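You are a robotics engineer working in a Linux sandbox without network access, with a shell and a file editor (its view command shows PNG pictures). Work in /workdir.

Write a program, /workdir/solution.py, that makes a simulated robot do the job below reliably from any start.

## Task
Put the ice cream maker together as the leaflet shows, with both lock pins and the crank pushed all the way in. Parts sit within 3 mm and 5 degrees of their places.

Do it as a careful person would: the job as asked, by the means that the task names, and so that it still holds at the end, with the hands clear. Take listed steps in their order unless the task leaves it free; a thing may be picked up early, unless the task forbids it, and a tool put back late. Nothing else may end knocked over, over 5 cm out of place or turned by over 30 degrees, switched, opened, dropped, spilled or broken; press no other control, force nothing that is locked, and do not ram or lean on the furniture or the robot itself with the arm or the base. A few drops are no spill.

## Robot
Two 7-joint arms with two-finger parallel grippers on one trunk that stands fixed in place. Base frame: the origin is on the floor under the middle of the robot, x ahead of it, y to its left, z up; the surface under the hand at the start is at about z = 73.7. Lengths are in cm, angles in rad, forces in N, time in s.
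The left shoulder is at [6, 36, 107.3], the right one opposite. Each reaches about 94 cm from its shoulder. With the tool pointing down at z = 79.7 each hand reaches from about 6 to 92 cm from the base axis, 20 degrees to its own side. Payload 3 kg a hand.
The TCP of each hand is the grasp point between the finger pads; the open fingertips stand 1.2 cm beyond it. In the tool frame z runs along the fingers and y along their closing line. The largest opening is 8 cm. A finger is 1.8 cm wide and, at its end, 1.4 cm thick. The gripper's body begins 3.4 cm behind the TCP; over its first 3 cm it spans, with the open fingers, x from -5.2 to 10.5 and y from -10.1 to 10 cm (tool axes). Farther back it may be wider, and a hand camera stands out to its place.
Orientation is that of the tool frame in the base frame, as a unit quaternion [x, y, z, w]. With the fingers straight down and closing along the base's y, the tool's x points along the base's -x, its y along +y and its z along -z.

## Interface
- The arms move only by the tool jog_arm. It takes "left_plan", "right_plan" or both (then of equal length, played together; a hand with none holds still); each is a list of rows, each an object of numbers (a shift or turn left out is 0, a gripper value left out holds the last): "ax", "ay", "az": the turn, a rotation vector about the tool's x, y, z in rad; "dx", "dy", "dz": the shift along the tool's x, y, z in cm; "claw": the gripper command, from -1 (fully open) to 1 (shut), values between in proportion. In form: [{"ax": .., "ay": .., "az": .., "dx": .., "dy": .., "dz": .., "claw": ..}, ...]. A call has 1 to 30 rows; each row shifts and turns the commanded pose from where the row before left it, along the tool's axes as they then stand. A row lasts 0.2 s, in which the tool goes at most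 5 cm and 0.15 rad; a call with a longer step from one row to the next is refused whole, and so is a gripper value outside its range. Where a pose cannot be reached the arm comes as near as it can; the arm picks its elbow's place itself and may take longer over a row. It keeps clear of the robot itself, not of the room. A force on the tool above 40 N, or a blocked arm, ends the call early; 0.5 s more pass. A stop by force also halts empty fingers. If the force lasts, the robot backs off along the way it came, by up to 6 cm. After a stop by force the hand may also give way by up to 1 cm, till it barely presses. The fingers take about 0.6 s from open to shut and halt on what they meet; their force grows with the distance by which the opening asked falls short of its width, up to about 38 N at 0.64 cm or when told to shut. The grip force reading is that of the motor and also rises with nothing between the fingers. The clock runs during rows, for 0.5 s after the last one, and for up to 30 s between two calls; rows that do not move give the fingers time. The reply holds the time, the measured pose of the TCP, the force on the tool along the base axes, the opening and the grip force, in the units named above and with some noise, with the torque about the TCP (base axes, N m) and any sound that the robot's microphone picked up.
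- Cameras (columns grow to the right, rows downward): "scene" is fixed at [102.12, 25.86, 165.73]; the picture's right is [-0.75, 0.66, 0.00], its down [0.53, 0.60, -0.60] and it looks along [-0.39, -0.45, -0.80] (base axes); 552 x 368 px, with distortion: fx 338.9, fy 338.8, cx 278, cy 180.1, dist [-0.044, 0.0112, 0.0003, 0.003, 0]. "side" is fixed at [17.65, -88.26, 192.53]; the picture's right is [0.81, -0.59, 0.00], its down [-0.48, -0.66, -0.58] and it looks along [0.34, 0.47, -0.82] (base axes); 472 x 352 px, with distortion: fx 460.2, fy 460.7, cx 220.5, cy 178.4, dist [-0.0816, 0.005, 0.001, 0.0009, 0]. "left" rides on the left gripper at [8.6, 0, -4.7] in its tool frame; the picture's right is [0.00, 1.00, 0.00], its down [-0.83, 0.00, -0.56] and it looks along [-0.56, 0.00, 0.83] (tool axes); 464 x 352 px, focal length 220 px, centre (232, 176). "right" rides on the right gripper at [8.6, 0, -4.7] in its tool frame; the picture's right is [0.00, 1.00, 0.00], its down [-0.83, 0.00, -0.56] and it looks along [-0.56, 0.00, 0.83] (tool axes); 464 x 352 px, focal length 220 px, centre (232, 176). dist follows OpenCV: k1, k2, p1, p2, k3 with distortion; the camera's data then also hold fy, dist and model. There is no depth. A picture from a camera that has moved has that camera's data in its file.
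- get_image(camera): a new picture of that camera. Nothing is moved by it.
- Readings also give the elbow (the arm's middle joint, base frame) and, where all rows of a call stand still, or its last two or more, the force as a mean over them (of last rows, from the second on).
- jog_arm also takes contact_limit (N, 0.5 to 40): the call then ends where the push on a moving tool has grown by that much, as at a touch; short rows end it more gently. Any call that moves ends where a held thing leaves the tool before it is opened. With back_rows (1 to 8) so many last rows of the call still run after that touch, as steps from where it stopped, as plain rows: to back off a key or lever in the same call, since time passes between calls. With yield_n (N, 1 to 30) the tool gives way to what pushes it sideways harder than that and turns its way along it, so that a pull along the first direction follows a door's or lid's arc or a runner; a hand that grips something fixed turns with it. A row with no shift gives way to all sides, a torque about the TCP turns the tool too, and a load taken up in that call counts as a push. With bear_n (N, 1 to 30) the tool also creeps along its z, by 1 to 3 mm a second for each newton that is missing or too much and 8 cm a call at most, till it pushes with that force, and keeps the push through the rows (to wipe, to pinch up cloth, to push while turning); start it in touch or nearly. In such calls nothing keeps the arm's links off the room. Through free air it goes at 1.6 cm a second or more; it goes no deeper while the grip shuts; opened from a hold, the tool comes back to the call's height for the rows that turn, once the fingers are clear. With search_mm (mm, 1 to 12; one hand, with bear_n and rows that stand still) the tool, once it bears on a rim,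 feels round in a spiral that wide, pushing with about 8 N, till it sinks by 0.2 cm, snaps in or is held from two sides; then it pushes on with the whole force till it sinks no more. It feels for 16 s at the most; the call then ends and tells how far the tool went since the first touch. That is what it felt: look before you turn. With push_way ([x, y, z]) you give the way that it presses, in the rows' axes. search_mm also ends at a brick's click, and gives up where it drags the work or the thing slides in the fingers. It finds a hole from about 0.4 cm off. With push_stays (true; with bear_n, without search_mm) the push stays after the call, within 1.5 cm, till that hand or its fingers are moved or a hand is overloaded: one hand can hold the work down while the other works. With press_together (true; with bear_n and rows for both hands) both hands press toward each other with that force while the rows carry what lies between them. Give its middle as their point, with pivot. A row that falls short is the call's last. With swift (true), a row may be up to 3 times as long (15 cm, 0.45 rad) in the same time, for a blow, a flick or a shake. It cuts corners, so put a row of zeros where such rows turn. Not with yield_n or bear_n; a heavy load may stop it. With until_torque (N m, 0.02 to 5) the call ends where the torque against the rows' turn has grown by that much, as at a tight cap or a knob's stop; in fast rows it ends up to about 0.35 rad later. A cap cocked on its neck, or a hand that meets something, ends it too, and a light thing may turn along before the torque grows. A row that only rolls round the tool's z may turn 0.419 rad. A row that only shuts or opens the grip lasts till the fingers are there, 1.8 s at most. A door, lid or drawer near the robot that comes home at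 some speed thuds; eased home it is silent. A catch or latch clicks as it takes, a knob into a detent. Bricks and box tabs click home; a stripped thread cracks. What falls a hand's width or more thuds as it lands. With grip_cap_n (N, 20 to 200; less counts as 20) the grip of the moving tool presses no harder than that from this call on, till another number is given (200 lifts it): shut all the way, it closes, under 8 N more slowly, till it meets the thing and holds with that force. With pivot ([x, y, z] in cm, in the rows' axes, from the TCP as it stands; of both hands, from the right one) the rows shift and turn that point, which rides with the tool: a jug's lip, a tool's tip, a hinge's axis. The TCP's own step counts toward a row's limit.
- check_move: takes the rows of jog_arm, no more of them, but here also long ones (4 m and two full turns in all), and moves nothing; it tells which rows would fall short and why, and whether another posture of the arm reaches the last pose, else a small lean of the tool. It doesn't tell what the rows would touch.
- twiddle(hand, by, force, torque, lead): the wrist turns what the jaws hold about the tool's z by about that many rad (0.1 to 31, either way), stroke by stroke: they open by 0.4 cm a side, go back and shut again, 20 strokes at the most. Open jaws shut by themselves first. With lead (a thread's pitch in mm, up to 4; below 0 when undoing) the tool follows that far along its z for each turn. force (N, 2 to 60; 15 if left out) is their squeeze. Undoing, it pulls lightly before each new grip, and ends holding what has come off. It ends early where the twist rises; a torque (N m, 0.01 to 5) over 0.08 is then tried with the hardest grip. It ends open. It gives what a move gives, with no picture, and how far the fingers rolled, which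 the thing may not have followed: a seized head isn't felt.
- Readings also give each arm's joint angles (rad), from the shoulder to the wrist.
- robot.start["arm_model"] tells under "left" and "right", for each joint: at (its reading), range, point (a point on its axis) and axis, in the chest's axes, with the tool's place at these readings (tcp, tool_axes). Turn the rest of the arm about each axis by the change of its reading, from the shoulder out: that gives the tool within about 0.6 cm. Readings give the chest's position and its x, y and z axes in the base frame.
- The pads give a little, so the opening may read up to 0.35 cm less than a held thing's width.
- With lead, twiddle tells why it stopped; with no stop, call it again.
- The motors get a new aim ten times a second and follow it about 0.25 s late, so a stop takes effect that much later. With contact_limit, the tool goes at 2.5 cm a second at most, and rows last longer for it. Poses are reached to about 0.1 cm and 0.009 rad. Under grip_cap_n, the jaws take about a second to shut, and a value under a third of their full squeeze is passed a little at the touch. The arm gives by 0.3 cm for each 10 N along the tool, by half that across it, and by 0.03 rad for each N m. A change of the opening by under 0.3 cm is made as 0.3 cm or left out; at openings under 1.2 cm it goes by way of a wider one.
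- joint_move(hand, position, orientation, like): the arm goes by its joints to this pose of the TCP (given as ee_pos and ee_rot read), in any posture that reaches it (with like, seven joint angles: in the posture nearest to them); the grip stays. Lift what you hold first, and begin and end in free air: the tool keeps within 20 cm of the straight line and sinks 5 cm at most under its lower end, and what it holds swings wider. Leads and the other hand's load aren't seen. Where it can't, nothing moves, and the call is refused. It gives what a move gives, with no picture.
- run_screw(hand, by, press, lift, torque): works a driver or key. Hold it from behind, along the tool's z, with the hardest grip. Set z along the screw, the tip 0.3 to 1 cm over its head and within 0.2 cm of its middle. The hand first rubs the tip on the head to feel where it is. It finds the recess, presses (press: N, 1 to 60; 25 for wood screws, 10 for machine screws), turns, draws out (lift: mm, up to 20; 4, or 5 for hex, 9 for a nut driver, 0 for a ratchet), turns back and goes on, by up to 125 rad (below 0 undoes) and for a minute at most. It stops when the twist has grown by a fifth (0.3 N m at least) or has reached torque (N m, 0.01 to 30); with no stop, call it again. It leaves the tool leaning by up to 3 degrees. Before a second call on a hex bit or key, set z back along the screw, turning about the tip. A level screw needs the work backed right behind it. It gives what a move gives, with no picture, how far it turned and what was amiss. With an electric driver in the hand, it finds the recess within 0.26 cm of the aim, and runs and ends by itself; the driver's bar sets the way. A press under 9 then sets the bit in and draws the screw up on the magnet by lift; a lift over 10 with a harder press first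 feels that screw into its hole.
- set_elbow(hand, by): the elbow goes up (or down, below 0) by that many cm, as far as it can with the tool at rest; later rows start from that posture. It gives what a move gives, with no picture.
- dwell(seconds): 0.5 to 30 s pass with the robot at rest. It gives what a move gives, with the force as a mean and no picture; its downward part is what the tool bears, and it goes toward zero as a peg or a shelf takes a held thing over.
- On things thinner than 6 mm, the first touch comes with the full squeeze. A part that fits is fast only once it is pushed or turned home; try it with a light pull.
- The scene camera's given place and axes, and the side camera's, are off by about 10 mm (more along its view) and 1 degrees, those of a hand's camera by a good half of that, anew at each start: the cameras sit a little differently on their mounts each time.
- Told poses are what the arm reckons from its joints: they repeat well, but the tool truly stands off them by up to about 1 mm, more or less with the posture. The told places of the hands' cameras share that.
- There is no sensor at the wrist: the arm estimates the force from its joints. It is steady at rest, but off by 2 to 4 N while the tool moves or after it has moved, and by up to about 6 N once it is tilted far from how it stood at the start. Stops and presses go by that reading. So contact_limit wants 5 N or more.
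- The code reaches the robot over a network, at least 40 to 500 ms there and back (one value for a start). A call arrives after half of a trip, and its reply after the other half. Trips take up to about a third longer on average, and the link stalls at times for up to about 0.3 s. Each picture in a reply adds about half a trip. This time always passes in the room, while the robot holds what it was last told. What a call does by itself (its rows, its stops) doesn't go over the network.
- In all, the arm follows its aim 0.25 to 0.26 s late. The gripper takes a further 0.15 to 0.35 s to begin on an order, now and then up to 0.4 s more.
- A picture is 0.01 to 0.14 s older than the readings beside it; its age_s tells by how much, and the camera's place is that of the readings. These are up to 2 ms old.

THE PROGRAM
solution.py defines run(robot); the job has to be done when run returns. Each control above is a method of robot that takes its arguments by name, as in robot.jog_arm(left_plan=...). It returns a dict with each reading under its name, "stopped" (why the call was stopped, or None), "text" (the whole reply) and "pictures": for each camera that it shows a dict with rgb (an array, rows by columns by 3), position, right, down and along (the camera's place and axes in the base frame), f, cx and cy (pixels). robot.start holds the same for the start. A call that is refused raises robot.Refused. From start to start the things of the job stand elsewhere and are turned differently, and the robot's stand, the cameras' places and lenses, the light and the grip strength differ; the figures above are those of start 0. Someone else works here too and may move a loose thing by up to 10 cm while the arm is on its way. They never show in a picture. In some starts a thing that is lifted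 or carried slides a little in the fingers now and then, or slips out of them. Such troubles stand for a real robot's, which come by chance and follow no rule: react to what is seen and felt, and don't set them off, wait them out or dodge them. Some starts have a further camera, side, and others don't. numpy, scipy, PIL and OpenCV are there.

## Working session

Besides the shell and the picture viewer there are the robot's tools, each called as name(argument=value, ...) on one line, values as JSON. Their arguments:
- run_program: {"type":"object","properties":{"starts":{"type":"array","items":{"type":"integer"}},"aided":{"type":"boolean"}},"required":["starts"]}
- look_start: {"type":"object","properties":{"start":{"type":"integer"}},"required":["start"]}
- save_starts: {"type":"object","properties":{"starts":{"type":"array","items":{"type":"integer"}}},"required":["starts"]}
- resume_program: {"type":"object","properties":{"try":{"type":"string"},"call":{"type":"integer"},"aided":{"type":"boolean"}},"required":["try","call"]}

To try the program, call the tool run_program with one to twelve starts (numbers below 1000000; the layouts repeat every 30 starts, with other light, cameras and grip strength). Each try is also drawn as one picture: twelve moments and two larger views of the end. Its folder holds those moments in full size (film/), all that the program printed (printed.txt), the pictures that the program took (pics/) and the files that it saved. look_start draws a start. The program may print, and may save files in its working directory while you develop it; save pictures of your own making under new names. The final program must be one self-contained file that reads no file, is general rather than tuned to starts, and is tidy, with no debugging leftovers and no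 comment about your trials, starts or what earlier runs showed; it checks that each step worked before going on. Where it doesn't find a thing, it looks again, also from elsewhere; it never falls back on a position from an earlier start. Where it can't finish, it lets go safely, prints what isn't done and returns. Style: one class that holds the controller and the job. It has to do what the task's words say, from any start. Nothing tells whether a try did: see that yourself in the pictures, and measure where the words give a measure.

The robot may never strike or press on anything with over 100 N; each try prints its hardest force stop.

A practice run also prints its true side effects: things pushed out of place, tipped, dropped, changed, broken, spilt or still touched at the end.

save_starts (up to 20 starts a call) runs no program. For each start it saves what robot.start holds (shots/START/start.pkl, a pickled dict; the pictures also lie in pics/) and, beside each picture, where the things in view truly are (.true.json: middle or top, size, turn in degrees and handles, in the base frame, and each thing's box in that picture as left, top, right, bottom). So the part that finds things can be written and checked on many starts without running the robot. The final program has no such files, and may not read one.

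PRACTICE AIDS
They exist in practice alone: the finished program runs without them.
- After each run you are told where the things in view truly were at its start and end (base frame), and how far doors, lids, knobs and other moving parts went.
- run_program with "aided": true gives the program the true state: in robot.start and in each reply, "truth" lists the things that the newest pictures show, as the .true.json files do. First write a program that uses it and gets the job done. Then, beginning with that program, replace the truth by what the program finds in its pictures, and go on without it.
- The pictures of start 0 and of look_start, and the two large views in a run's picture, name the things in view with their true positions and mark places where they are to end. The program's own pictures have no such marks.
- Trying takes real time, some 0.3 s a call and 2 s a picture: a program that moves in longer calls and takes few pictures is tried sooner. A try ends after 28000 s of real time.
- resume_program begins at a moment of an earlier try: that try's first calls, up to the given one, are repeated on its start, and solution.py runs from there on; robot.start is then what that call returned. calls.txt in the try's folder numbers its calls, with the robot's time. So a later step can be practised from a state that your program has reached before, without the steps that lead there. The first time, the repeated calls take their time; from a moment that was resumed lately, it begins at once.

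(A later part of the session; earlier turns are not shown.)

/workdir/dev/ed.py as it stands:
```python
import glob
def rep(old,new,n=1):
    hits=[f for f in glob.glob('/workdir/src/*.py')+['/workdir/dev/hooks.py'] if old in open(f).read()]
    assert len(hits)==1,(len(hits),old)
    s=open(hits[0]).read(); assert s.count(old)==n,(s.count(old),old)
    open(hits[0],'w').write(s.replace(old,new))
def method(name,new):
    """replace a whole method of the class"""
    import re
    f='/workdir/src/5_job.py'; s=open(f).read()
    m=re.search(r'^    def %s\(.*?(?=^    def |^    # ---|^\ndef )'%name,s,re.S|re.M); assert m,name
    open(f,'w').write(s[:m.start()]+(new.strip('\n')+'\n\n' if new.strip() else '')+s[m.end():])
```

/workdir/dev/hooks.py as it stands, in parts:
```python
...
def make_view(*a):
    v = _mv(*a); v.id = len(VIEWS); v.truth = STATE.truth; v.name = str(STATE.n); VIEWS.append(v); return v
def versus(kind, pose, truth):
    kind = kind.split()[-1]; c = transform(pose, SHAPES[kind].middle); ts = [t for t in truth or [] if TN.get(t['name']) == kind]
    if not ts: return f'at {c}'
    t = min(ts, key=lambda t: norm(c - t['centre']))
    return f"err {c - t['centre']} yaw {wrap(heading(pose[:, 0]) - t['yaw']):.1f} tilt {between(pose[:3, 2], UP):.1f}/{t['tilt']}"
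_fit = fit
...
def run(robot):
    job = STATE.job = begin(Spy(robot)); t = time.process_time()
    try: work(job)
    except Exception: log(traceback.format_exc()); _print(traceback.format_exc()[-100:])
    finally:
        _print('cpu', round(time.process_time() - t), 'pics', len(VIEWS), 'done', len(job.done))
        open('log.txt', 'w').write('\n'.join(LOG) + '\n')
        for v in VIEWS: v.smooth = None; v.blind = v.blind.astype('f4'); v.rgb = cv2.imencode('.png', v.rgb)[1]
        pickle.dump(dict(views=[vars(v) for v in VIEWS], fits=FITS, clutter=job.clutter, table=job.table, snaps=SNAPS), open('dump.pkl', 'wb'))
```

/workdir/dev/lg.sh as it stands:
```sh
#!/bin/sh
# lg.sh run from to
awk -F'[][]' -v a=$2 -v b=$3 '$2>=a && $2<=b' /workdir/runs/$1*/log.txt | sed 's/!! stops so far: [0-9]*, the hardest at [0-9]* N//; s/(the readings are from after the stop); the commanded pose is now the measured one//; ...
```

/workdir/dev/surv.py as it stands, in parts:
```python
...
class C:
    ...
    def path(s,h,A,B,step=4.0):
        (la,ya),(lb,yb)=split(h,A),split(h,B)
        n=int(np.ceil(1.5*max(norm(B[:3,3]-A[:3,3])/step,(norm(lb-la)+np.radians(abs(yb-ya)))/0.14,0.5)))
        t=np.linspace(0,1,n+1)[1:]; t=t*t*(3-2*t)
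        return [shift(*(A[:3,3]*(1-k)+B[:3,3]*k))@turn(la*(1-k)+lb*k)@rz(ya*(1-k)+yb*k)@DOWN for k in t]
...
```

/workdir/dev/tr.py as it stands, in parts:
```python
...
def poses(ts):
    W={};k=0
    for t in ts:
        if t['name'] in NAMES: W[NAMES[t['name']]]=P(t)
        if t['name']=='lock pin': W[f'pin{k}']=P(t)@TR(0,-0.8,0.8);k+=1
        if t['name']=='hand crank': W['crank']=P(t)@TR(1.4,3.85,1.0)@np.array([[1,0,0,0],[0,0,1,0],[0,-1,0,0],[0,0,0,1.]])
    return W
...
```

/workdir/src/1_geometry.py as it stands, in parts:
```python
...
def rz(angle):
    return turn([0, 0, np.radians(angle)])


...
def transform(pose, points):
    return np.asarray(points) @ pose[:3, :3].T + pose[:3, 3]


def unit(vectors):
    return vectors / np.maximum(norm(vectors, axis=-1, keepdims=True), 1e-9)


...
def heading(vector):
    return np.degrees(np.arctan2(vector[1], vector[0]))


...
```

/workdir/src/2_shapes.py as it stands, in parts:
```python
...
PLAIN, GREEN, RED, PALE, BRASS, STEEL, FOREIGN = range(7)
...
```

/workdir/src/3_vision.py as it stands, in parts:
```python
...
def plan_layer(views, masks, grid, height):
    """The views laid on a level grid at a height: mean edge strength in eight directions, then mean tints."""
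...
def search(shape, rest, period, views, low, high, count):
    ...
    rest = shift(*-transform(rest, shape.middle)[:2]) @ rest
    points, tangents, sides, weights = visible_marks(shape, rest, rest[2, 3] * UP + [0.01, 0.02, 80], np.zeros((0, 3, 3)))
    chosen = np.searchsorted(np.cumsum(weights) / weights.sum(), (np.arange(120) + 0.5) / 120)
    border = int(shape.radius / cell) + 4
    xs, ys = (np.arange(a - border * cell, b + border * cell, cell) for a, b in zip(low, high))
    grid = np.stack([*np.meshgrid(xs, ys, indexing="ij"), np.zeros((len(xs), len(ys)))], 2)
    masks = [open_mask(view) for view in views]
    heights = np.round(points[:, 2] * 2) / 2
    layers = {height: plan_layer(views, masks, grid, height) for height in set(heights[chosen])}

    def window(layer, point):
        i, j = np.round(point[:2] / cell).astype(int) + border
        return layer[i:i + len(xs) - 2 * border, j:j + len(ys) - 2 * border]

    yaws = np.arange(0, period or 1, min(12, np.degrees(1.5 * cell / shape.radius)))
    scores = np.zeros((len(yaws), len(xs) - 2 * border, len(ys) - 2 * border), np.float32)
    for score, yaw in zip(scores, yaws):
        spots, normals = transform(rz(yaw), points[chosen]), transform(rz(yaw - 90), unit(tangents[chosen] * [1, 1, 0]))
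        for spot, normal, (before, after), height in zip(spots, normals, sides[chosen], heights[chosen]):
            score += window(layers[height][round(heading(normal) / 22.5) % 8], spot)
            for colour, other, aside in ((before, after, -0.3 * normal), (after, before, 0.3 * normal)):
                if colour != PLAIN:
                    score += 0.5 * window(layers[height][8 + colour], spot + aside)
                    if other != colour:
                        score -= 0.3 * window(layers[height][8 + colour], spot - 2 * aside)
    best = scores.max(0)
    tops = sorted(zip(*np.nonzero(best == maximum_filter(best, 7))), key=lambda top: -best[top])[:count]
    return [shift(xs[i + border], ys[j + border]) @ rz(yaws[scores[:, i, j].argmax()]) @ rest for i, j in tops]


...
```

run_program(starts=[223,226,227,229,230,231,232,234,235,238,215,228], aided=true)

```text
start 223: the program ran to its end; ended at 904 s after 410 calls; force stops 0; side effects: none; picture: runs/027_start223/film.png
truly, at the start (base frame, cm): ice cream tub middle [79.6, -0.4, 82.4], turned -129.0 degrees; cream can middle [68.4, 38.3, 80.8], turned 117.0 degrees; dasher middle [70.2, 26.5, 82.5], turned -95.0 degrees; can cover middle [82.2, 36.9, 76.6], turned 117.0 degrees; drive gear middle [84.6, 25.2, 76.0], turned -95.0 degrees; gear frame middle [85.3, -40.9, 78.0], turned -84.0 degrees; lock pin middle [66.9, -23.3, 76.2], turned -89.0 degrees; lock pin middle [67.1, -29.2, 76.2], turned -89.0 degrees; hand crank middle [72.0, -34.0, 76.4], turned -89.0 degrees; can tray middle [78.2, 32.3, 76.2], turned -95.0 degrees; gear tray middle [75.8, -31.6, 75.5], turned -89.0 degrees
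truly, at the end (base frame, cm): ice cream tub middle [67.2, 4.2, 82.4], turned -44.0 degrees; cream can middle [67.2, 4.1, 81.4], turned 106.0 degrees; dasher middle [67.2, 4.2, 83.5], turned -134.0 degrees; can cover middle [67.3, 4.1, 87.2], turned 42.0 degrees; drive gear middle [67.2, 4.1, 89.1], turned -170.0 degrees; gear frame middle [67.2, 4.2, 90.5], turned -44.0 degrees; lock pin middle [72.4, -2.1, 88.7], turned -44.0 degrees; lock pin middle [60.8, 9.2, 88.7], turned -43.0 degrees; hand crank middle [74.0, -2.4, 88.0], turned -43.0 degrees
cpu 155 pics 109 done 8

start 226: the program ran to its end; ended at 886 s after 438 calls; force stops 0; side effects: none; picture: runs/027_start226/film.png
truly, at the start (base frame, cm): ice cream tub middle [77.0, 17.7, 81.1], turned -45.0 degrees; cream can middle [55.7, 51.8, 79.5], turned -75.0 degrees; dasher middle [58.3, 39.6, 81.2], turned -75.0 degrees; can cover middle [67.4, 55.9, 75.3], turned 21.0 degrees; drive gear middle [72.4, 43.2, 74.7], turned -75.0 degrees; gear frame middle [83.2, -23.1, 76.7], turned -103.0 degrees; lock pin middle [65.4, -6.2, 74.9], turned -85.0 degrees; lock pin middle [65.9, -12.2, 74.9], turned -85.0 degrees; hand crank middle [71.2, -16.5, 75.1], turned -85.0 degrees; gear tray middle [74.8, -13.9, 74.2], turned -85.0 degrees
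truly, at the end (base frame, cm): ice cream tub middle [59.6, 14.4, 81.1], turned -41.0 degrees; cream can middle [59.6, 14.5, 80.1], turned -86.0 degrees; dasher middle [59.6, 14.5, 82.2], turned -133.0 degrees; can cover middle [59.6, 14.5, 85.9], turned 39.0 degrees; drive gear middle [59.6, 14.5, 87.8], turned -56.0 degrees; gear frame middle [59.6, 14.5, 89.2], turned -41.0 degrees; lock pin middle [65.0, 8.4, 87.5], turned -42.0 degrees; lock pin middle [52.9, 19.1, 87.5], turned -40.0 degrees; hand crank middle [66.7, 8.3, 86.8], turned -41.0 degrees
[100] dasher: the dasher slipped out of the fingers
cpu 156 pics 111 done 8

start 227: the program ran to its end; ended at 1015 s after 522 calls; force stops 0; side effects: none; picture: runs/027_start227/film.png
truly, at the start (base frame, cm): ice cream tub middle [81.4, 8.0, 81.8], turned 41.0 degrees; cream can middle [64.9, 46.6, 80.2], turned -5.0 degrees; dasher middle [68.0, 32.7, 81.9], turned -72.0 degrees; can cover middle [79.2, 51.1, 76.1], turned 78.0 degrees; drive gear middle [81.8, 37.2, 75.4], turned -72.0 degrees; gear frame middle [89.6, -21.1, 77.7], turned 91.0 degrees; lock pin middle [75.3, -12.9, 75.6], turned -91.0 degrees; lock pin middle [75.2, -18.9, 75.6], turned -91.0 degrees; hand crank middle [79.9, -23.7, 75.8], turned -91.0 degrees; can tray middle [73.1, 41.2, 75.7], turned -72.0 degrees
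truly, at the end (base frame, cm): ice cream tub middle [67.1, 12.4, 81.8], turned -52.0 degrees; cream can middle [67.1, 12.3, 80.8], turned -58.0 degrees; dasher middle [67.0, 12.4, 82.9], turned -142.0 degrees; can cover middle [67.0, 12.4, 86.7], turned 25.0 degrees; drive gear middle [67.0, 12.5, 88.5], turned -147.0 degrees; gear frame middle [67.1, 12.4, 89.9], turned -52.0 degrees; lock pin middle [71.4, 5.5, 88.2], turned -52.0 degrees; lock pin middle [61.4, 18.2, 88.2], turned -50.0 degrees; hand crank middle [73.0, 5.0, 87.5], turned -51.0 degrees
[56] can: the tub is no longer where it was
[209] gear: the left arm was stopped: stopped in row 5 (left hand): the held thing left the tool; the commanded pose is now the measured one
[210] gear: the gear slipped out of the fingers
[312] frame: the frame does not go in
cpu 170 pics 136 done 8

start 229: the program did not end by itself; ended at 929 s after 472 calls; force stops 0; side effects: icecream pin0 on the floor; picture: runs/027_start229/film.png
truly, at the start (base frame, cm): ice cream tub middle [77.7, 14.1, 81.8], turned -150.0 degrees; cream can middle [63.4, 53.2, 80.2], turned -85.0 degrees; dasher middle [64.1, 40.7, 81.9], turned -85.0 degrees; can cover middle [75.9, 51.7, 76.0], turned 155.0 degrees; drive gear middle [78.6, 42.1, 75.4], turned -85.0 degrees; gear frame middle [81.7, -17.3, 77.7], turned -99.0 degrees; lock pin middle [66.0, -6.2, 75.6], turned -99.0 degrees; lock pin middle [65.1, -12.1, 75.6], turned -99.0 degrees; hand crank middle [69.1, -17.7, 75.8], turned -99.0 degrees; gear tray middle [73.3, -16.0, 74.9], turned -99.0 degrees; can tray middle [71.0, 47.9, 75.6], turned -85.0 degrees
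truly, at the end (base frame, cm): ice cream tub middle [62.0, 15.4, 81.8], turned -56.0 degrees; cream can middle [62.0, 15.5, 80.8], turned -112.0 degrees; dasher middle [62.0, 15.4, 82.9], turned -147.0 degrees; can cover middle [62.0, 15.4, 86.6], turned 68.0 degrees; drive gear middle [61.9, 15.3, 88.5], turned -80.0 degrees; gear frame middle [62.0, 15.4, 89.9], turned -57.0 degrees; lock pin middle [65.7, 8.1, 88.1], turned -58.0 degrees; hand crank middle [69.2, -17.6, 75.8], turned -99.0 degrees; gear tray middle [73.3, -15.9, 74.9], turned -99.0 degrees
[351] pin 2: the pin 2 is nowhere to be seen
[381] pin 2: the pin 2 is nowhere to be seen
[412] pin 2: the pin 2 is nowhere to be seen
[442] pin 2: the pin 2 is nowhere to be seen

start 230: the program ran to its end; ended at 874 s after 435 calls; force stops 0; side effects: none; picture: runs/027_start230/film.png
truly, at the start (base frame, cm): ice cream tub middle [83.5, 16.2, 82.2], turned 123.0 degrees; cream can middle [60.7, 46.8, 80.6], turned 68.0 degrees; dasher middle [70.5, 37.4, 82.3], turned -55.0 degrees; can cover middle [71.8, 56.0, 76.5], turned -137.0 degrees; drive gear middle [82.4, 45.7, 75.8], turned -55.0 degrees; gear frame middle [93.5, -16.3, 77.9], turned -81.0 degrees; lock pin middle [71.7, -7.7, 76.0], turned -71.0 degrees; lock pin middle [73.6, -13.4, 76.0], turned -71.0 degrees; hand crank middle [79.8, -16.3, 76.2], turned -71.0 degrees; can tray middle [73.0, 47.0, 76.0], turned -55.0 degrees; gear tray middle [82.7, -12.9, 75.4], turned -71.0 degrees
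truly, at the end (base frame, cm): ice cream tub middle [66.5, 12.7, 82.2], turned -51.0 degrees; cream can middle [66.5, 12.8, 81.2], turned 51.0 degrees; dasher middle [66.5, 12.8, 83.3], turned -140.0 degrees; can cover middle [66.5, 12.8, 87.1], turned -123.0 degrees; drive gear middle [66.5, 12.7, 88.9], turned -105.0 degrees; gear frame middle [66.5, 12.8, 90.3], turned -51.0 degrees; lock pin middle [70.9, 5.9, 88.6], turned -52.0 degrees; lock pin middle [60.7, 18.5, 88.6], turned -50.0 degrees; hand crank middle [72.6, 5.5, 88.0], turned -50.0 degrees
cpu 155 pics 115 done 8

start 231: the program ran to its end; ended at 985 s after 476 calls; force stops 0; side effects: none; picture: runs/027_start231/film.png
truly, at the start (base frame, cm): ice cream tub middle [78.8, -3.3, 81.1], turned -65.0 degrees; cream can middle [76.3, 38.7, 79.5], turned -49.0 degrees; dasher middle [75.0, 23.5, 81.2], turned -101.0 degrees; can cover middle [89.2, 33.4, 75.4], turned 179.0 degrees; drive gear middle [89.2, 20.9, 74.7], turned -101.0 degrees; gear frame middle [82.2, -37.2, 77.0], turned -94.0 degrees; lock pin middle [65.6, -27.6, 74.9], turned -94.0 degrees; lock pin middle [65.2, -33.6, 74.9], turned -94.0 degrees; hand crank middle [69.7, -38.7, 75.1], turned -94.0 degrees; gear tray middle [73.7, -36.7, 74.3], turned -94.0 degrees; can tray middle [83.5, 28.6, 75.0], turned -101.0 degrees
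truly, at the end (base frame, cm): ice cream tub middle [67.3, -8.1, 81.1], turned -63.0 degrees; cream can middle [67.4, -8.1, 80.1], turned -52.0 degrees; dasher middle [67.3, -8.1, 82.2], turned -154.0 degrees; can cover middle [67.4, -8.1, 86.0], turned 26.0 degrees; drive gear middle [67.4, -8.1, 87.8], turned -106.0 degrees; gear frame middle [67.4, -8.1, 89.2], turned -63.0 degrees; lock pin middle [70.2, -15.7, 87.5], turned -64.0 degrees; lock pin middle [62.9, -1.3, 87.5], turned -63.0 degrees; hand crank middle [71.6, -16.7, 86.9], turned -64.0 degrees
cpu 168 pics 119 done 8

start 232: the program ran to its end; ended at 1069 s after 464 calls; force stops 1, the hardest at 44 N; side effects: none; picture: runs/027_start232/film.png
truly, at the start (base frame, cm): ice cream tub middle [78.1, -10.3, 80.8], turned -63.0 degrees; cream can middle [73.4, 29.8, 79.2], turned -52.0 degrees; dasher middle [74.1, 15.2, 80.9], turned -88.0 degrees; can cover middle [86.1, 27.4, 75.0], turned 95.0 degrees; drive gear middle [88.6, 15.7, 74.4], turned -88.0 degrees; gear frame middle [74.2, -48.5, 76.4], turned -108.0 degrees; lock pin middle [64.6, -28.5, 74.6], turned -107.0 degrees; lock pin middle [62.9, -34.2, 74.6], turned -107.0 degrees; hand crank middle [66.1, -40.2, 74.8], turned -107.0 degrees; gear tray middle [70.5, -39.1, 73.9], turned -107.0 degrees
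truly, at the end (base frame, cm): ice cream tub middle [64.6, -6.5, 80.8], turned -35.0 degrees; cream can middle [64.6, -6.5, 79.8], turned -24.0 degrees; dasher middle [64.5, -6.5, 81.9], turned -125.0 degrees; can cover middle [64.6, -6.5, 85.6], turned 0.0 degrees; drive gear middle [64.5, -6.4, 87.5], turned -62.0 degrees; gear frame middle [64.6, -6.5, 88.9], turned -35.0 degrees; lock pin middle [70.7, -11.8, 87.2], turned -35.0 degrees; lock pin middle [57.4, -2.7, 87.2], turned -35.0 degrees; hand crank middle [72.5, -11.7, 86.5], turned -35.0 degrees
[190] gear: the left arm was stopped: stopped in row 5 (left hand): the held thing left the tool; the commanded pose is now the measured one
[191] gear: the gear slipped out of the fingers
cpu 187 pics 122 done 8

start 234: the program ran to its end; ended at 905 s after 443 calls; force stops 0; side effects: none; picture: runs/027_start234/film.png
truly, at the start (base frame, cm): ice cream tub middle [81.3, 7.4, 81.4], turned -40.0 degrees; cream can middle [71.4, 44.6, 79.8], turned -88.0 degrees; dasher middle [71.4, 32.1, 81.5], turned -88.0 degrees; can cover middle [85.4, 44.6, 75.6], turned -88.0 degrees; drive gear middle [85.9, 32.6, 75.0], turned -88.0 degrees; gear frame middle [80.9, -22.7, 77.3], turned -94.0 degrees; lock pin middle [64.4, -13.0, 75.2], turned -94.0 degrees; lock pin middle [64.0, -18.9, 75.2], turned -94.0 degrees; hand crank middle [68.5, -24.1, 75.4], turned -94.0 degrees; gear tray middle [72.5, -22.1, 74.5], turned -94.0 degrees
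truly, at the end (base frame, cm): ice cream tub middle [65.0, 2.8, 81.4], turned -61.0 degrees; cream can middle [65.0, 2.8, 80.4], turned -119.0 degrees; dasher middle [65.0, 2.9, 82.5], turned -150.0 degrees; can cover middle [65.1, 2.8, 86.2], turned 156.0 degrees; drive gear middle [65.0, 2.8, 88.1], turned 155.0 degrees; gear frame middle [65.0, 2.9, 89.5], turned -61.0 degrees; lock pin middle [68.1, -4.6, 87.7], turned -62.0 degrees; lock pin middle [60.3, 9.5, 87.8], turned -60.0 degrees; hand crank middle [69.6, -5.4, 87.0], turned -61.0 degrees
[186] gear: the gear slipped out of the fingers
cpu 164 pics 119 done 8

start 235: the program did not end by itself; ended at 700 s after 341 calls; force stops 0; side effects: none; picture: runs/027_start235/film.png
truly, at the start (base frame, cm): ice cream tub middle [73.5, -18.6, 80.8], turned 170.0 degrees; cream can middle [74.6, 24.4, 79.2], turned 81.0 degrees; dasher middle [73.2, 9.4, 80.9], turned -92.0 degrees; can cover middle [86.5, 18.3, 75.0], turned 67.0 degrees; drive gear middle [87.7, 8.9, 74.4], turned -92.0 degrees; gear frame middle [76.0, -44.2, 76.7], turned -102.0 degrees; lock pin middle [60.9, -32.3, 74.6], turned -102.0 degrees; lock pin middle [59.7, -38.2, 74.6], turned -102.0 degrees; hand crank middle [63.5, -43.9, 74.8], turned -102.0 degrees; gear tray middle [67.7, -42.4, 73.9], turned -102.0 degrees
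truly, at the end (base frame, cm): ice cream tub middle [64.5, -9.5, 80.8], turned -30.0 degrees; cream can middle [64.5, -9.6, 79.8], turned 27.0 degrees; dasher middle [64.5, -9.5, 81.9], turned -120.0 degrees; can cover middle [64.5, -9.6, 85.6], turned -47.0 degrees; drive gear middle [64.6, -9.6, 87.5], turned -61.0 degrees; gear frame middle [78.2, -43.5, 75.7], turned -102.0 degrees; lock pin middle [61.0, -32.3, 74.6], turned -102.0 degrees; lock pin middle [59.7, -38.2, 74.6], turned -102.0 degrees; hand crank middle [63.5, -43.9, 74.8], turned -102.0 degrees; gear tray middle [67.8, -42.4, 73.9], turned -102.0 degrees; can tray middle [80.9, 15.6, 74.6], turned -92.0 degrees
[78] can: the can slipped out of the fingers
[79] can: the left arm was stopped: stopped in row 1 (left hand): the held thing left the tool; the commanded pose is now the measured one
[195] cover: the cover slipped out of the fingers
[291] frame: the frame slipped out of the fingers
[318] frame: the frame slipped out of the fingers
[335] frame: no hand can get at the frame

start 238: the program did not end by itself; ended at 738 s after 383 calls; force stops 0; side effects: none; picture: runs/027_start238/film.png
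truly, at the start (base frame, cm): ice cream tub middle [76.8, 0.4, 81.1], turned -37.0 degrees; cream can middle [62.4, 36.6, 79.5], turned -126.0 degrees; dasher middle [64.3, 24.7, 81.2], turned -94.0 degrees; can cover middle [77.4, 37.9, 75.4], turned 180.0 degrees; drive gear middle [78.7, 23.7, 74.7], turned -94.0 degrees; gear frame middle [85.7, -31.7, 77.0], turned -85.0 degrees; lock pin middle [67.8, -24.6, 74.9], turned -85.0 degrees; lock pin middle [68.3, -30.6, 74.9], turned -85.0 degrees; hand crank middle [73.5, -35.0, 75.1], turned -85.0 degrees; can tray middle [72.2, 30.7, 75.0], turned -94.0 degrees; gear tray middle [77.2, -32.4, 74.3], turned -85.0 degrees
truly, at the end (base frame, cm): ice cream tub middle [64.7, 4.8, 81.1], turned -41.0 degrees; cream can middle [64.6, 4.9, 80.1], turned -108.0 degrees; dasher middle [64.6, 4.8, 82.2], turned -131.0 degrees; can cover middle [64.6, 4.8, 86.0], turned -161.0 degrees; drive gear middle [64.7, 4.8, 87.8], turned -78.0 degrees; gear frame middle [64.5, 4.8, 89.3], turned -41.0 degrees; lock pin middle [70.1, -1.2, 87.5], turned -41.0 degrees; lock pin middle [57.9, 9.5, 87.5], turned -42.0 degrees; hand crank middle [69.1, -4.4, 90.3], turned -41.0 degrees; gear tray middle [77.2, -32.4, 74.3], turned -85.0 degrees; can tray middle [72.2, 30.7, 75.0], turned -94.0 degrees; ice cream maker leaflet middle [107.1, 6.7, 86.8], turned -96.0 degrees

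start 215: the program ran to its end; ended at 959 s after 447 calls; force stops 0; side effects: none; picture: runs/027_start215/film.png
truly, at the start (base frame, cm): ice cream tub middle [70.5, 29.1, 81.0], turned -88.0 degrees; cream can middle [47.6, 65.5, 79.4], turned -23.0 degrees; dasher middle [53.3, 52.9, 81.1], turned -77.0 degrees; can cover middle [64.0, 68.2, 75.3], turned 102.0 degrees; drive gear middle [67.4, 56.1, 74.6], turned -77.0 degrees; gear frame middle [82.8, 0.9, 76.9], turned -85.0 degrees; lock pin middle [64.9, 7.7, 74.8], turned -85.0 degrees; lock pin middle [65.5, 1.8, 74.8], turned -85.0 degrees; hand crank middle [70.7, -2.6, 75.0], turned -85.0 degrees; gear tray middle [74.3, 0.1, 74.2], turned -85.0 degrees; can tray middle [59.2, 60.9, 74.8], turned -77.0 degrees
truly, at the end (base frame, cm): ice cream tub middle [56.6, 28.6, 81.0], turned -40.0 degrees; cream can middle [56.6, 28.6, 80.0], turned -63.0 degrees; dasher middle [56.6, 28.6, 82.1], turned -130.0 degrees; can cover middle [56.6, 28.6, 85.9], turned 153.0 degrees; drive gear middle [56.7, 28.6, 87.7], turned -53.0 degrees; gear frame middle [56.6, 28.7, 89.1], turned -40.0 degrees; lock pin middle [62.2, 22.7, 87.4], turned -41.0 degrees; lock pin middle [49.8, 33.2, 87.4], turned -40.0 degrees; hand crank middle [63.9, 22.5, 86.7], turned -40.0 degrees
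cpu 161 pics 117 done 8

start 228: the program did not end by itself; ended at 575 s after 309 calls; force stops 0; side effects: icecream frame is still touched; picture: runs/027_start228/film.png
truly, at the start (base frame, cm): ice cream tub middle [78.3, 28.2, 81.2], turned -90.0 degrees; cream can middle [58.5, 60.6, 79.6], turned -53.0 degrees; dasher middle [61.2, 49.5, 81.3], turned -86.0 degrees; can cover middle [77.1, 61.0, 75.4], turned 20.0 degrees; drive gear middle [75.7, 50.5, 74.8], turned -86.0 degrees; gear frame middle [83.8, -2.3, 77.1], turned -77.0 degrees; lock pin middle [65.2, 2.2, 75.0], turned -77.0 degrees; lock pin middle [66.5, -3.7, 75.0], turned -77.0 degrees; hand crank middle [72.3, -7.3, 75.2], turned -77.0 degrees; gear tray middle [75.5, -4.2, 74.3], turned -77.0 degrees
truly, at the end (base frame, cm): ice cream tub middle [62.4, 19.4, 81.2], turned -62.0 degrees; cream can middle [62.3, 19.4, 80.2], turned -80.0 degrees; dasher middle [62.3, 19.4, 82.3], turned -152.0 degrees; can cover middle [62.4, 19.5, 86.0], turned -65.0 degrees; drive gear middle [62.3, 19.3, 87.9], turned -121.0 degrees; gear frame middle [58.4, 19.2, 97.2], turned -62.0 degrees; lock pin middle [65.2, 2.2, 75.0], turned -77.0 degrees; lock pin middle [66.5, -3.7, 75.0], turned -77.0 degrees; hand crank middle [72.3, -7.3, 75.2], turned -77.0 degrees; gear tray middle [75.5, -4.2, 74.3], turned -77.0 degrees
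[122] dasher: the dasher slipped out of the fingers
```

```bash
cd /workdir; free -m; for s in 229 235 238 228; do ls -la --time-style=full-iso runs/027_start$s | awk '{print $5,$7,$9}' | tr '\n' ';'; echo; tail -3 runs/027_start$s/printed.txt; tail -2 runs/027_start$s/calls.txt; done; cat /sys/fs/cgroup/memory.max /sys/fs/cgroup/memory.events 2>/dev/null; dmesg 2>/dev/null | tail -5; df -h /workdir | tail -1
```

```text
               total        used        free      shared  buff/cache   available
Mem:            3984         366        3386          13         459        3618
Swap:              0           0           0
  ;4096 04:32:22.854566132 .;4096 04:07:56.718496042 ..;9665 00:00:00.000000000 calls.txt;4096 04:32:19.442565969 film;1875265 00:00:00.000000000 film.png;12288 04:31:51.210357780 pics;180 04:31:06.110562464 printed.txt;82538 04:07:53.025462251 solution.py;
[381] pin 2: the pin 2 is nowhere to be seen
[412] pin 2: the pin 2 is nowhere to be seen
[442] pin 2: the pin 2 is nowhere to be seen
471 928.6 s jog_arm
472 928.8 s get_image
  ;4096 04:27:41.794552696 .;4096 04:07:56.718496042 ..;6932 00:00:00.000000000 calls.txt;4096 04:27:41.762552694 film;1808753 00:00:00.000000000 film.png;12288 04:27:09.984613862 pics;376 04:27:03.514550866 printed.txt;82538 04:07:51.452246247 solution.py;
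[291] frame: the frame slipped out of the fingers
[318] frame: the frame slipped out of the fingers
[335] frame: no hand can get at the frame
340 699.1 s jog_arm
341 699.3 s get_image
  ;4096 04:30:15.190560029 .;4096 04:07:56.718496042 ..;7793 00:00:00.000000000 calls.txt;4096 04:30:15.154560028 film;1874342 00:00:00.000000000 film.png;12288 04:29:53.682616381 pics;0 04:07:57.026525153 printed.txt;82538 04:07:56.726694956 solution.py;
382 738.1 s jog_arm
383 738.3 s get_image
  ;4096 04:25:42.426546989 .;4096 04:07:56.718496042 ..;6277 00:00:00.000000000 calls.txt;4096 04:25:40.670546905 film;1706966 00:00:00.000000000 film.png;12288 04:25:15.514614839 pics;52 04:17:50.212543768 printed.txt;82538 04:07:16.060680669 solution.py;
[122] dasher: the dasher slipped out of the fingers
308 575.1 s jog_arm
309 575.2 s get_image
/dev/vda        252G  5.7G   76G   7% /
```

```bash
cd /workdir; cat > tmp/e.py <<'EOF'
import sys; sys.path.insert(0,'dev')
from ed import *
rep('''    layers = {height: plan_layer(views, masks, grid, height) for height in set(heights[chosen])}
''','')
rep('''    for score, yaw in zip(scores, yaws):
        spots, normals = transform(rz(yaw), points[chosen]), transform(rz(yaw - 90), unit(tangents[chosen] * [1, 1, 0]))
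        for spot, normal, (before, after), height in zip(spots, normals, sides[chosen], heights[chosen]):
            score += window(layers[height][round(heading(normal) / 22.5) % 8], spot)
            for colour, other, aside in ((before, after, -0.3 * normal), (after, before, 0.3 * normal)):
                if colour != PLAIN:
                    score += 0.5 * window(layers[height][8 + colour], spot + aside)
                    if other != colour:
                        score -= 0.3 * window(layers[height][8 + colour], spot - 2 * aside)
''','''    for height in set(heights[chosen]):
        layer, level = plan_layer(views, masks, grid, height), chosen[heights[chosen] == height]
        for score, yaw in zip(scores, yaws):
            spots, normals = transform(rz(yaw), points[level]), transform(rz(yaw - 90), unit(tangents[level] * [1, 1, 0]))
            for spot, normal, (before, after) in zip(spots, normals, sides[level]):
                score += window(layer[round(heading(normal) / 22.5) % 8], spot)
                for colour, other, aside in ((before, after, -0.3 * normal), (after, before, 0.3 * normal)):
                    if colour != PLAIN:
                        score += 0.5 * window(layer[8 + colour], spot + aside)
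                        if other != colour:
                            score -= 0.3 * window(layer[8 + colour], spot - 2 * aside)
''')
rep('''VIEWS.append(v); return v''','''VIEWS.append(v)
    if STATE.job.poses.get('pin 2') is not None:
        for o in VIEWS[:-14]: pack(o)
    return v
def pack(v):
    if v.smooth is not None: v.smooth = None; v.blind = v.blind.astype('f4'); v.rgb = cv2.imencode('.png', v.rgb)[1]''')
rep('''for v in VIEWS: v.smooth = None; v.blind = v.blind.astype('f4'); v.rgb = cv2.imencode('.png', v.rgb)[1]
        pickle''','''for v in VIEWS: pack(v)
        pickle''')
rep("""'done', len(job.done))""","""'done', len(job.done), 'MB', __import__('resource').getrusage(0).ru_maxrss // 1024)""")
EOF
python3 tmp/e.py; grep -n "44 N" runs/027_start232/log.txt | head -2 | cut -c1-400; ls runs/027_start229/pics | grep png | sed -n 78,100p | tr '\n' ' '; sh dev/lg.sh 027_start227 50 57 200; sh dev/lg.sh 027_start227 298 335 200 | grep -v "look_at\|park"
```

```text
416:[401]    . r push_in>push_home>feel 20 t 839.0 [ 75.76 -15.63  92.03] F [ 6. -4. -2.] w 0.78 26.0 j 0.3 {'contact_limit': 30} Fo [0. 0. 0.] [54.65, -0.04, 87.72] !! stopped in row 17 (right hand): the force on the tool passed its limit at 44 N (the readings are from after the stop); the commanded pose is now the measured one
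267_right.png 274_right.png 281_left.png 286_right.png 289_right.png 291_right.png 304_right.png 306_right.png 308_right.png 310_right.png 314_right.png 316_right.png 325_right.png 332_left.png 338_right.png 340_right.png 342_right.png 361_right.png 363_right.png 369_right.png 371_right.png 373_right.png 375_right.png [50] refit ok tub n=1 v=2 share 0.37 moved 0.98 err [-0.1 0.05 0.12] yaw 0.8 tilt 0.0/0
[50] SLIDE [68.9 7.65] -37 -> [67.4 7.65] -40 [0. 4.2 0. 0. 0. 0. 1.3 0.4 0.4 3.1 0. 0.4 0.4 1.3 0. 0.4 0.7 0.6 0. ]
[52] . l arrange_tub>slide_tub>take_hold>set_fingers 1 t 132.9 [ 63.06 7.72 103.46] F [ 1. -2. -2.] w 3.2 0.1 j 0.8 
[53] . l slide_tub>take_hold>travel>move 11 t 135.7 [73.33 13.4 97.15] F [-0. -0. -1.] w 3.2 0.0 j 0.8 
[54] refit ok tub n=1 v=1 share 0.42 moved 0.05 err [-0.06 0.08 0.12] yaw 0.7 tilt 0.0/0
[55] . l arrange_tub>slide_tub>take_hold>move 3 t 137.3 [73.37 13.47 89.93] F [-2. -1. 0.] w 3.2 0.0 j 0.7 
[56] refit FAIL tub n=1 v=1 share 0.03 moved 0.24 err [-5.34 6.52 0.12] yaw -0.4 tilt 0.0/0
[56] PRINT can: the tub is no longer where it was
[57] . l work>recover>move 6 t 139.4 [73.36 13.5 97.16] F [-2. -2. -1.] w 3.2 0.2 j 0.8 
[298] . r pick>move 8 t 547.5 [ 89.32 -23.45 100.01] F [ 1. 2. -3.] w 4.11 37.2 j 0.8 
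[299] held frame n=1 v=1 share 0.56 moved 0.21 err [ 0.01 -0.01 -0.01] yaw -0.2 tilt 0.7/0 inhand [ 2.08 -0.07 3.55]
[299] SEAT
[301] . r lower_in>aim>travel>move 30 t 554.3 [66. 2.99 99.86] F [ 3. -1. -3.] w 4.1 36.7 j 0.2 
[302] . r lower_in>aim>travel>move 6 t 556.0 [64.63 4.62 98.98] F [ 2. 1. -1.] w 4.1 36.5 j 0.1 
[303] held frame n=31 v=1 share 0.65 moved 0.46 err [ 0.02 -0.09 -0.16] yaw 3.1 tilt 3.2/3 inhand [ 2.11 -0.14 3.65]
[304] . r lower_in>aim>move 1 t 557.4 [66.75 4.69 99.16] F [ 2. -0. -3.] w 4.1 36.9 j 0.1 
[305] held frame n=1 v=1 share 0.48 moved 0.22 err [-0.02 -0.14 -0.1 ] yaw 1.1 tilt 1.2/1 inhand [ 1.97 -0.25 3.78]
[305] refit ok tub n=1 v=2 share 0.41 moved 0.16 err [-0.18 0.04 -0.15] yaw -0.4 tilt 0.0/0
[306] . r lower_in>aim>move 4 t 559.6 [67.98 6.53 94.38] F [ 3. 0. -1.] w 4.1 36.7 j -0.0 
[307] held frame n=1 v=1 share 0.46 moved 0.04 err [ 0.03 -0.15 -0.06] yaw 0.7 tilt 0.2/0 inhand [ 1.98 -0.22 3.74]
[308] . r lower_in>aim>settle>move 1 t 560.5 [68. 6.51 93.94] F [ 4. 2. -2.] w 4.1 36.4 j -0.0 
[309] . r lower_in>aim>settle 1 t 561.3 [67.92 6.51 94.05] F [ 4. 1. -3.] w 4.1 37.1 j -0.0 
[310] . r lower_in>settle>move 1 t 562.0 [68. 6.49 94.05] F [ 4. 0. -3.] w 4.1 36.5 j -0.0 
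[311] . r lower_in>feel 19 t 564.7 [68.03 6.42 92.48] F [ 1. -3. -0.] w 4.1 37.1 j -0.1 {'cl': 9} !! stopped in row 11 (right hand): the force on the tool changed by as much as was asked; the commande
[312] . r lower_in>feel_round 10 t 581.9 [68.09 6.71 92.38] F [-6. -1. 6.] w 4.11 36.6 j -0.1 {'bear_n': 12, 'search_mm': 5, 'push_way': [0.4814914779827059, -0.05747988204128551, 0.8745639026340778]}
[312] PRINT frame: the frame does not go in
[313] . l work>recover>move 1 t 582.6 [ 37.99 41.98 112.21] F [ 0. -1. -2.] w 4.96 0.1 j -0.2 
[314] . r work>recover>move 6 t 584.4 [68.35 6.68 99.68] F [ 2. 1. -2.] w 4.11 36.9 j -0.1 
[319] refit ok tub n=1 v=2 share 0.43 moved 0.39 err [ 0.08 -0.04 -0.23] yaw -0.6 tilt 0.0/0
[319] ATTEMPT frame t=596.8
[319] SEAT
[322] . r lower_in>aim>travel>move 17 t 606.3 [64.83 4.81 98.69] F [ 2. 0. -2.] w 4.11 37.5 j -0.1 
[323] held frame n=31 v=1 share 0.64 moved 0.04 err [-0.03 -0.04 -0.14] yaw 0.6 tilt 8.8/8 inhand [ 2.29 -0.39 3.47]
[324] . r lower_in>aim>move 2 t 607.8 [66.9 5.2 99.24] F [ 2. -0. -4.] w 4.11 36.9 j -0.1 
[325] held frame n=1 v=1 share 0.55 moved 0.07 err [-0. -0.17 -0.03] yaw 1.2 tilt 0.1/0 inhand [ 2.34 -0.34 3.44]
[325] refit ok tub n=1 v=2 share 0.38 moved 0.38 err [ 0.4 -0.25 -0.27] yaw -1.5 tilt 0.0/0
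[326] . r lower_in>aim>move 5 t 609.9 [68.61 6.54 94.12] F [ 2. 0. -2.] w 4.11 36.7 j -0.1 
[327] held frame n=1 v=1 share 0.54 moved 0.15 err [ 0.04 -0.22 -0.04] yaw 1.3 tilt 1.3/1 inhand [ 2.22 -0.4 3.52]
[328] . r lower_in>aim>settle>move 1 t 610.8 [68.54 6.62 93.85] F [ 5. 1. -2.] w 4.11 37.2 j -0.2 
[329] . r lower_in>settle>move 1 t 611.6 [68.59 6.54 93.88] F [ 4. 2. -2.] w 4.11 36.6 j -0.2 
[330] . r lower_in>feel 19 t 613.2 [68.57 6.54 93.51] F [ 3. 1. -1.] w 4.11 37.2 j -0.2 {'cl': 9} !! stopped in row 5 (right hand): the force on the tool changed by as much as was asked; the commanded
[331] . r lower_in>feel_round 10 t 620.1 [68.33 6.6 91.18] F [3. 1. 1.] w 4.1 35.9 j -0.3 {'bear_n': 12, 'search_mm': 5, 'push_way': [0.5853641450275262, -0.09536733748252404, 0.8051421543166696]} !! 
[331] release short 0.27
[332] . r lower_in>release>set_fingers 1 t 621.5 [68.34 6.59 91.18] F [3. 0. 2.] w 5.1 0.0 j -0.3 
[333] . r lower_in>release>move 4 t 622.8 [67.01 8.62 94.36] F [ 4. -1. -2.] w 5.1 0.1 j -0.3 
```

```bash
cd /workdir; sh dev/lg.sh 027_start232 394 404 260; sed -n 296,322p runs/027_start229/calls.txt | tr '\n' ';'; python3 -c "
import cv2,glob,numpy as np
P='runs/027_start229/pics/'
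ims=[cv2.imread(P+f'{n}_right.png') for n in (325,338,340,342,361,363)]
cv2.imwrite('tmp/a.png',np.vstack([np.hstack(ims[:3]),np.hstack(ims[3:])]))"
```

```text
[394] held crank n=1 v=1 share 0.40 moved 0.06 err [-0.04 0.09 0.13] yaw -0.0 tilt 90.2/3 inhand [-1.64 0.32 0.78]
[395] . r push_in>aim>move 3 t 824.8 [ 77.05 -15.59 94.89] F [ 0. -1. -1.] w 0.76 26.1 j 0.3 
[396] held crank n=1 v=1 share 0.41 moved 0.10 err [-0.1 0.06 0.1 ] yaw -0.6 tilt 89.9/2 inhand [-1.66 0.38 0.86]
[396] refit ok framed tub n=1 v=2 share 0.44 moved 0.08 err [-0.02 0.02 -0.01] yaw 0.7 tilt 0.0/0
[397] . r push_in>aim>move 4 t 827.2 [ 80.06 -17.11 90.92] F [-0. -0. 1.] w 0.76 26.3 j 0.3 
[398] held crank n=1 v=1 share 0.43 moved 0.02 err [-0.18 0.08 0.12] yaw -0.5 tilt 90.4/2 inhand [-1.66 0.38 0.84]
[399] . r push_in>aim>settle>move 1 t 828.7 [ 79.77 -16.96 90.99] F [ 0. -1. -1.] w 0.76 25.7 j 0.3 
[400] . r push_in>start_in>feel 27 t 834.9 [ 77.98 -16.19 91.26] F [14. -9. 2.] w 0.78 26.3 j 0.3 {'cl': 18.9} Fo [-7. 4. -0.] [55.26, -0.34, 88.19] 
[401] . r push_in>push_home>feel 20 t 839.0 [ 75.76 -15.63 92.03] F [ 6. -4. -2.] w 0.78 26.0 j 0.3 {'cl': 30} Fo [0. 0. 0.] [54.65, -0.04, 87.72] !! stopped in row 17 (right hand): the force on the tool passed its limit at 44 N 
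[402] . r push_in>push_home>move 1 t 840.0 [ 75.73 -15.63 92.05] F [ 5. -4. -1.] w 0.76 26.3 j 0.3 Fo [0. 0. 0.] [54.63, -0.08, 87.76] 
[403] . l push_in>unbrace>move 4 t 841.6 [53.35 0.68 87.84] F [0. 1. 1.] w 0.0 19.0 j 0.1 Fo [ 6. -4. -0.] [75.74, -15.6, 92.05] 
[403] release short 2.69
[404] . r push_in>release>set_fingers 1 t 843.5 [ 75.88 -15.78 92.01] F [ 5. -4. -1.] w 1.89 2.8 j 0.3 Fo [0. 1. 1.] [53.38, 0.72, 87.81] 
296 559.3 s jog_arm;297 560.4 s jog_arm;298 560.5 s get_image;299 561.9 s jog_arm;300 562.0 s get_image;301 564.4 s jog_arm;302 564.5 s get_image;303 565.5 s jog_arm;304 566.5 s jog_arm;305 567.3 s jog_arm;306 571.8 s jog_arm;307 576.4 s jog_arm;308 577.4 s jog_arm;309 578.6 s jog_arm;310 582.9 s jog_arm;311 584.7 s jog_arm;312 586.8 s jog_arm;313 587.6 s jog_arm;314 589.2 s jog_arm;315 590.4 s jog_arm;316 592.0 s jog_arm;317 598.8 s jog_arm;318 602.5 s jog_arm;319 605.3 s jog_arm;320 605.4 s get_image;321 608.5 s jog_arm;322 608.7 s get_image;
```

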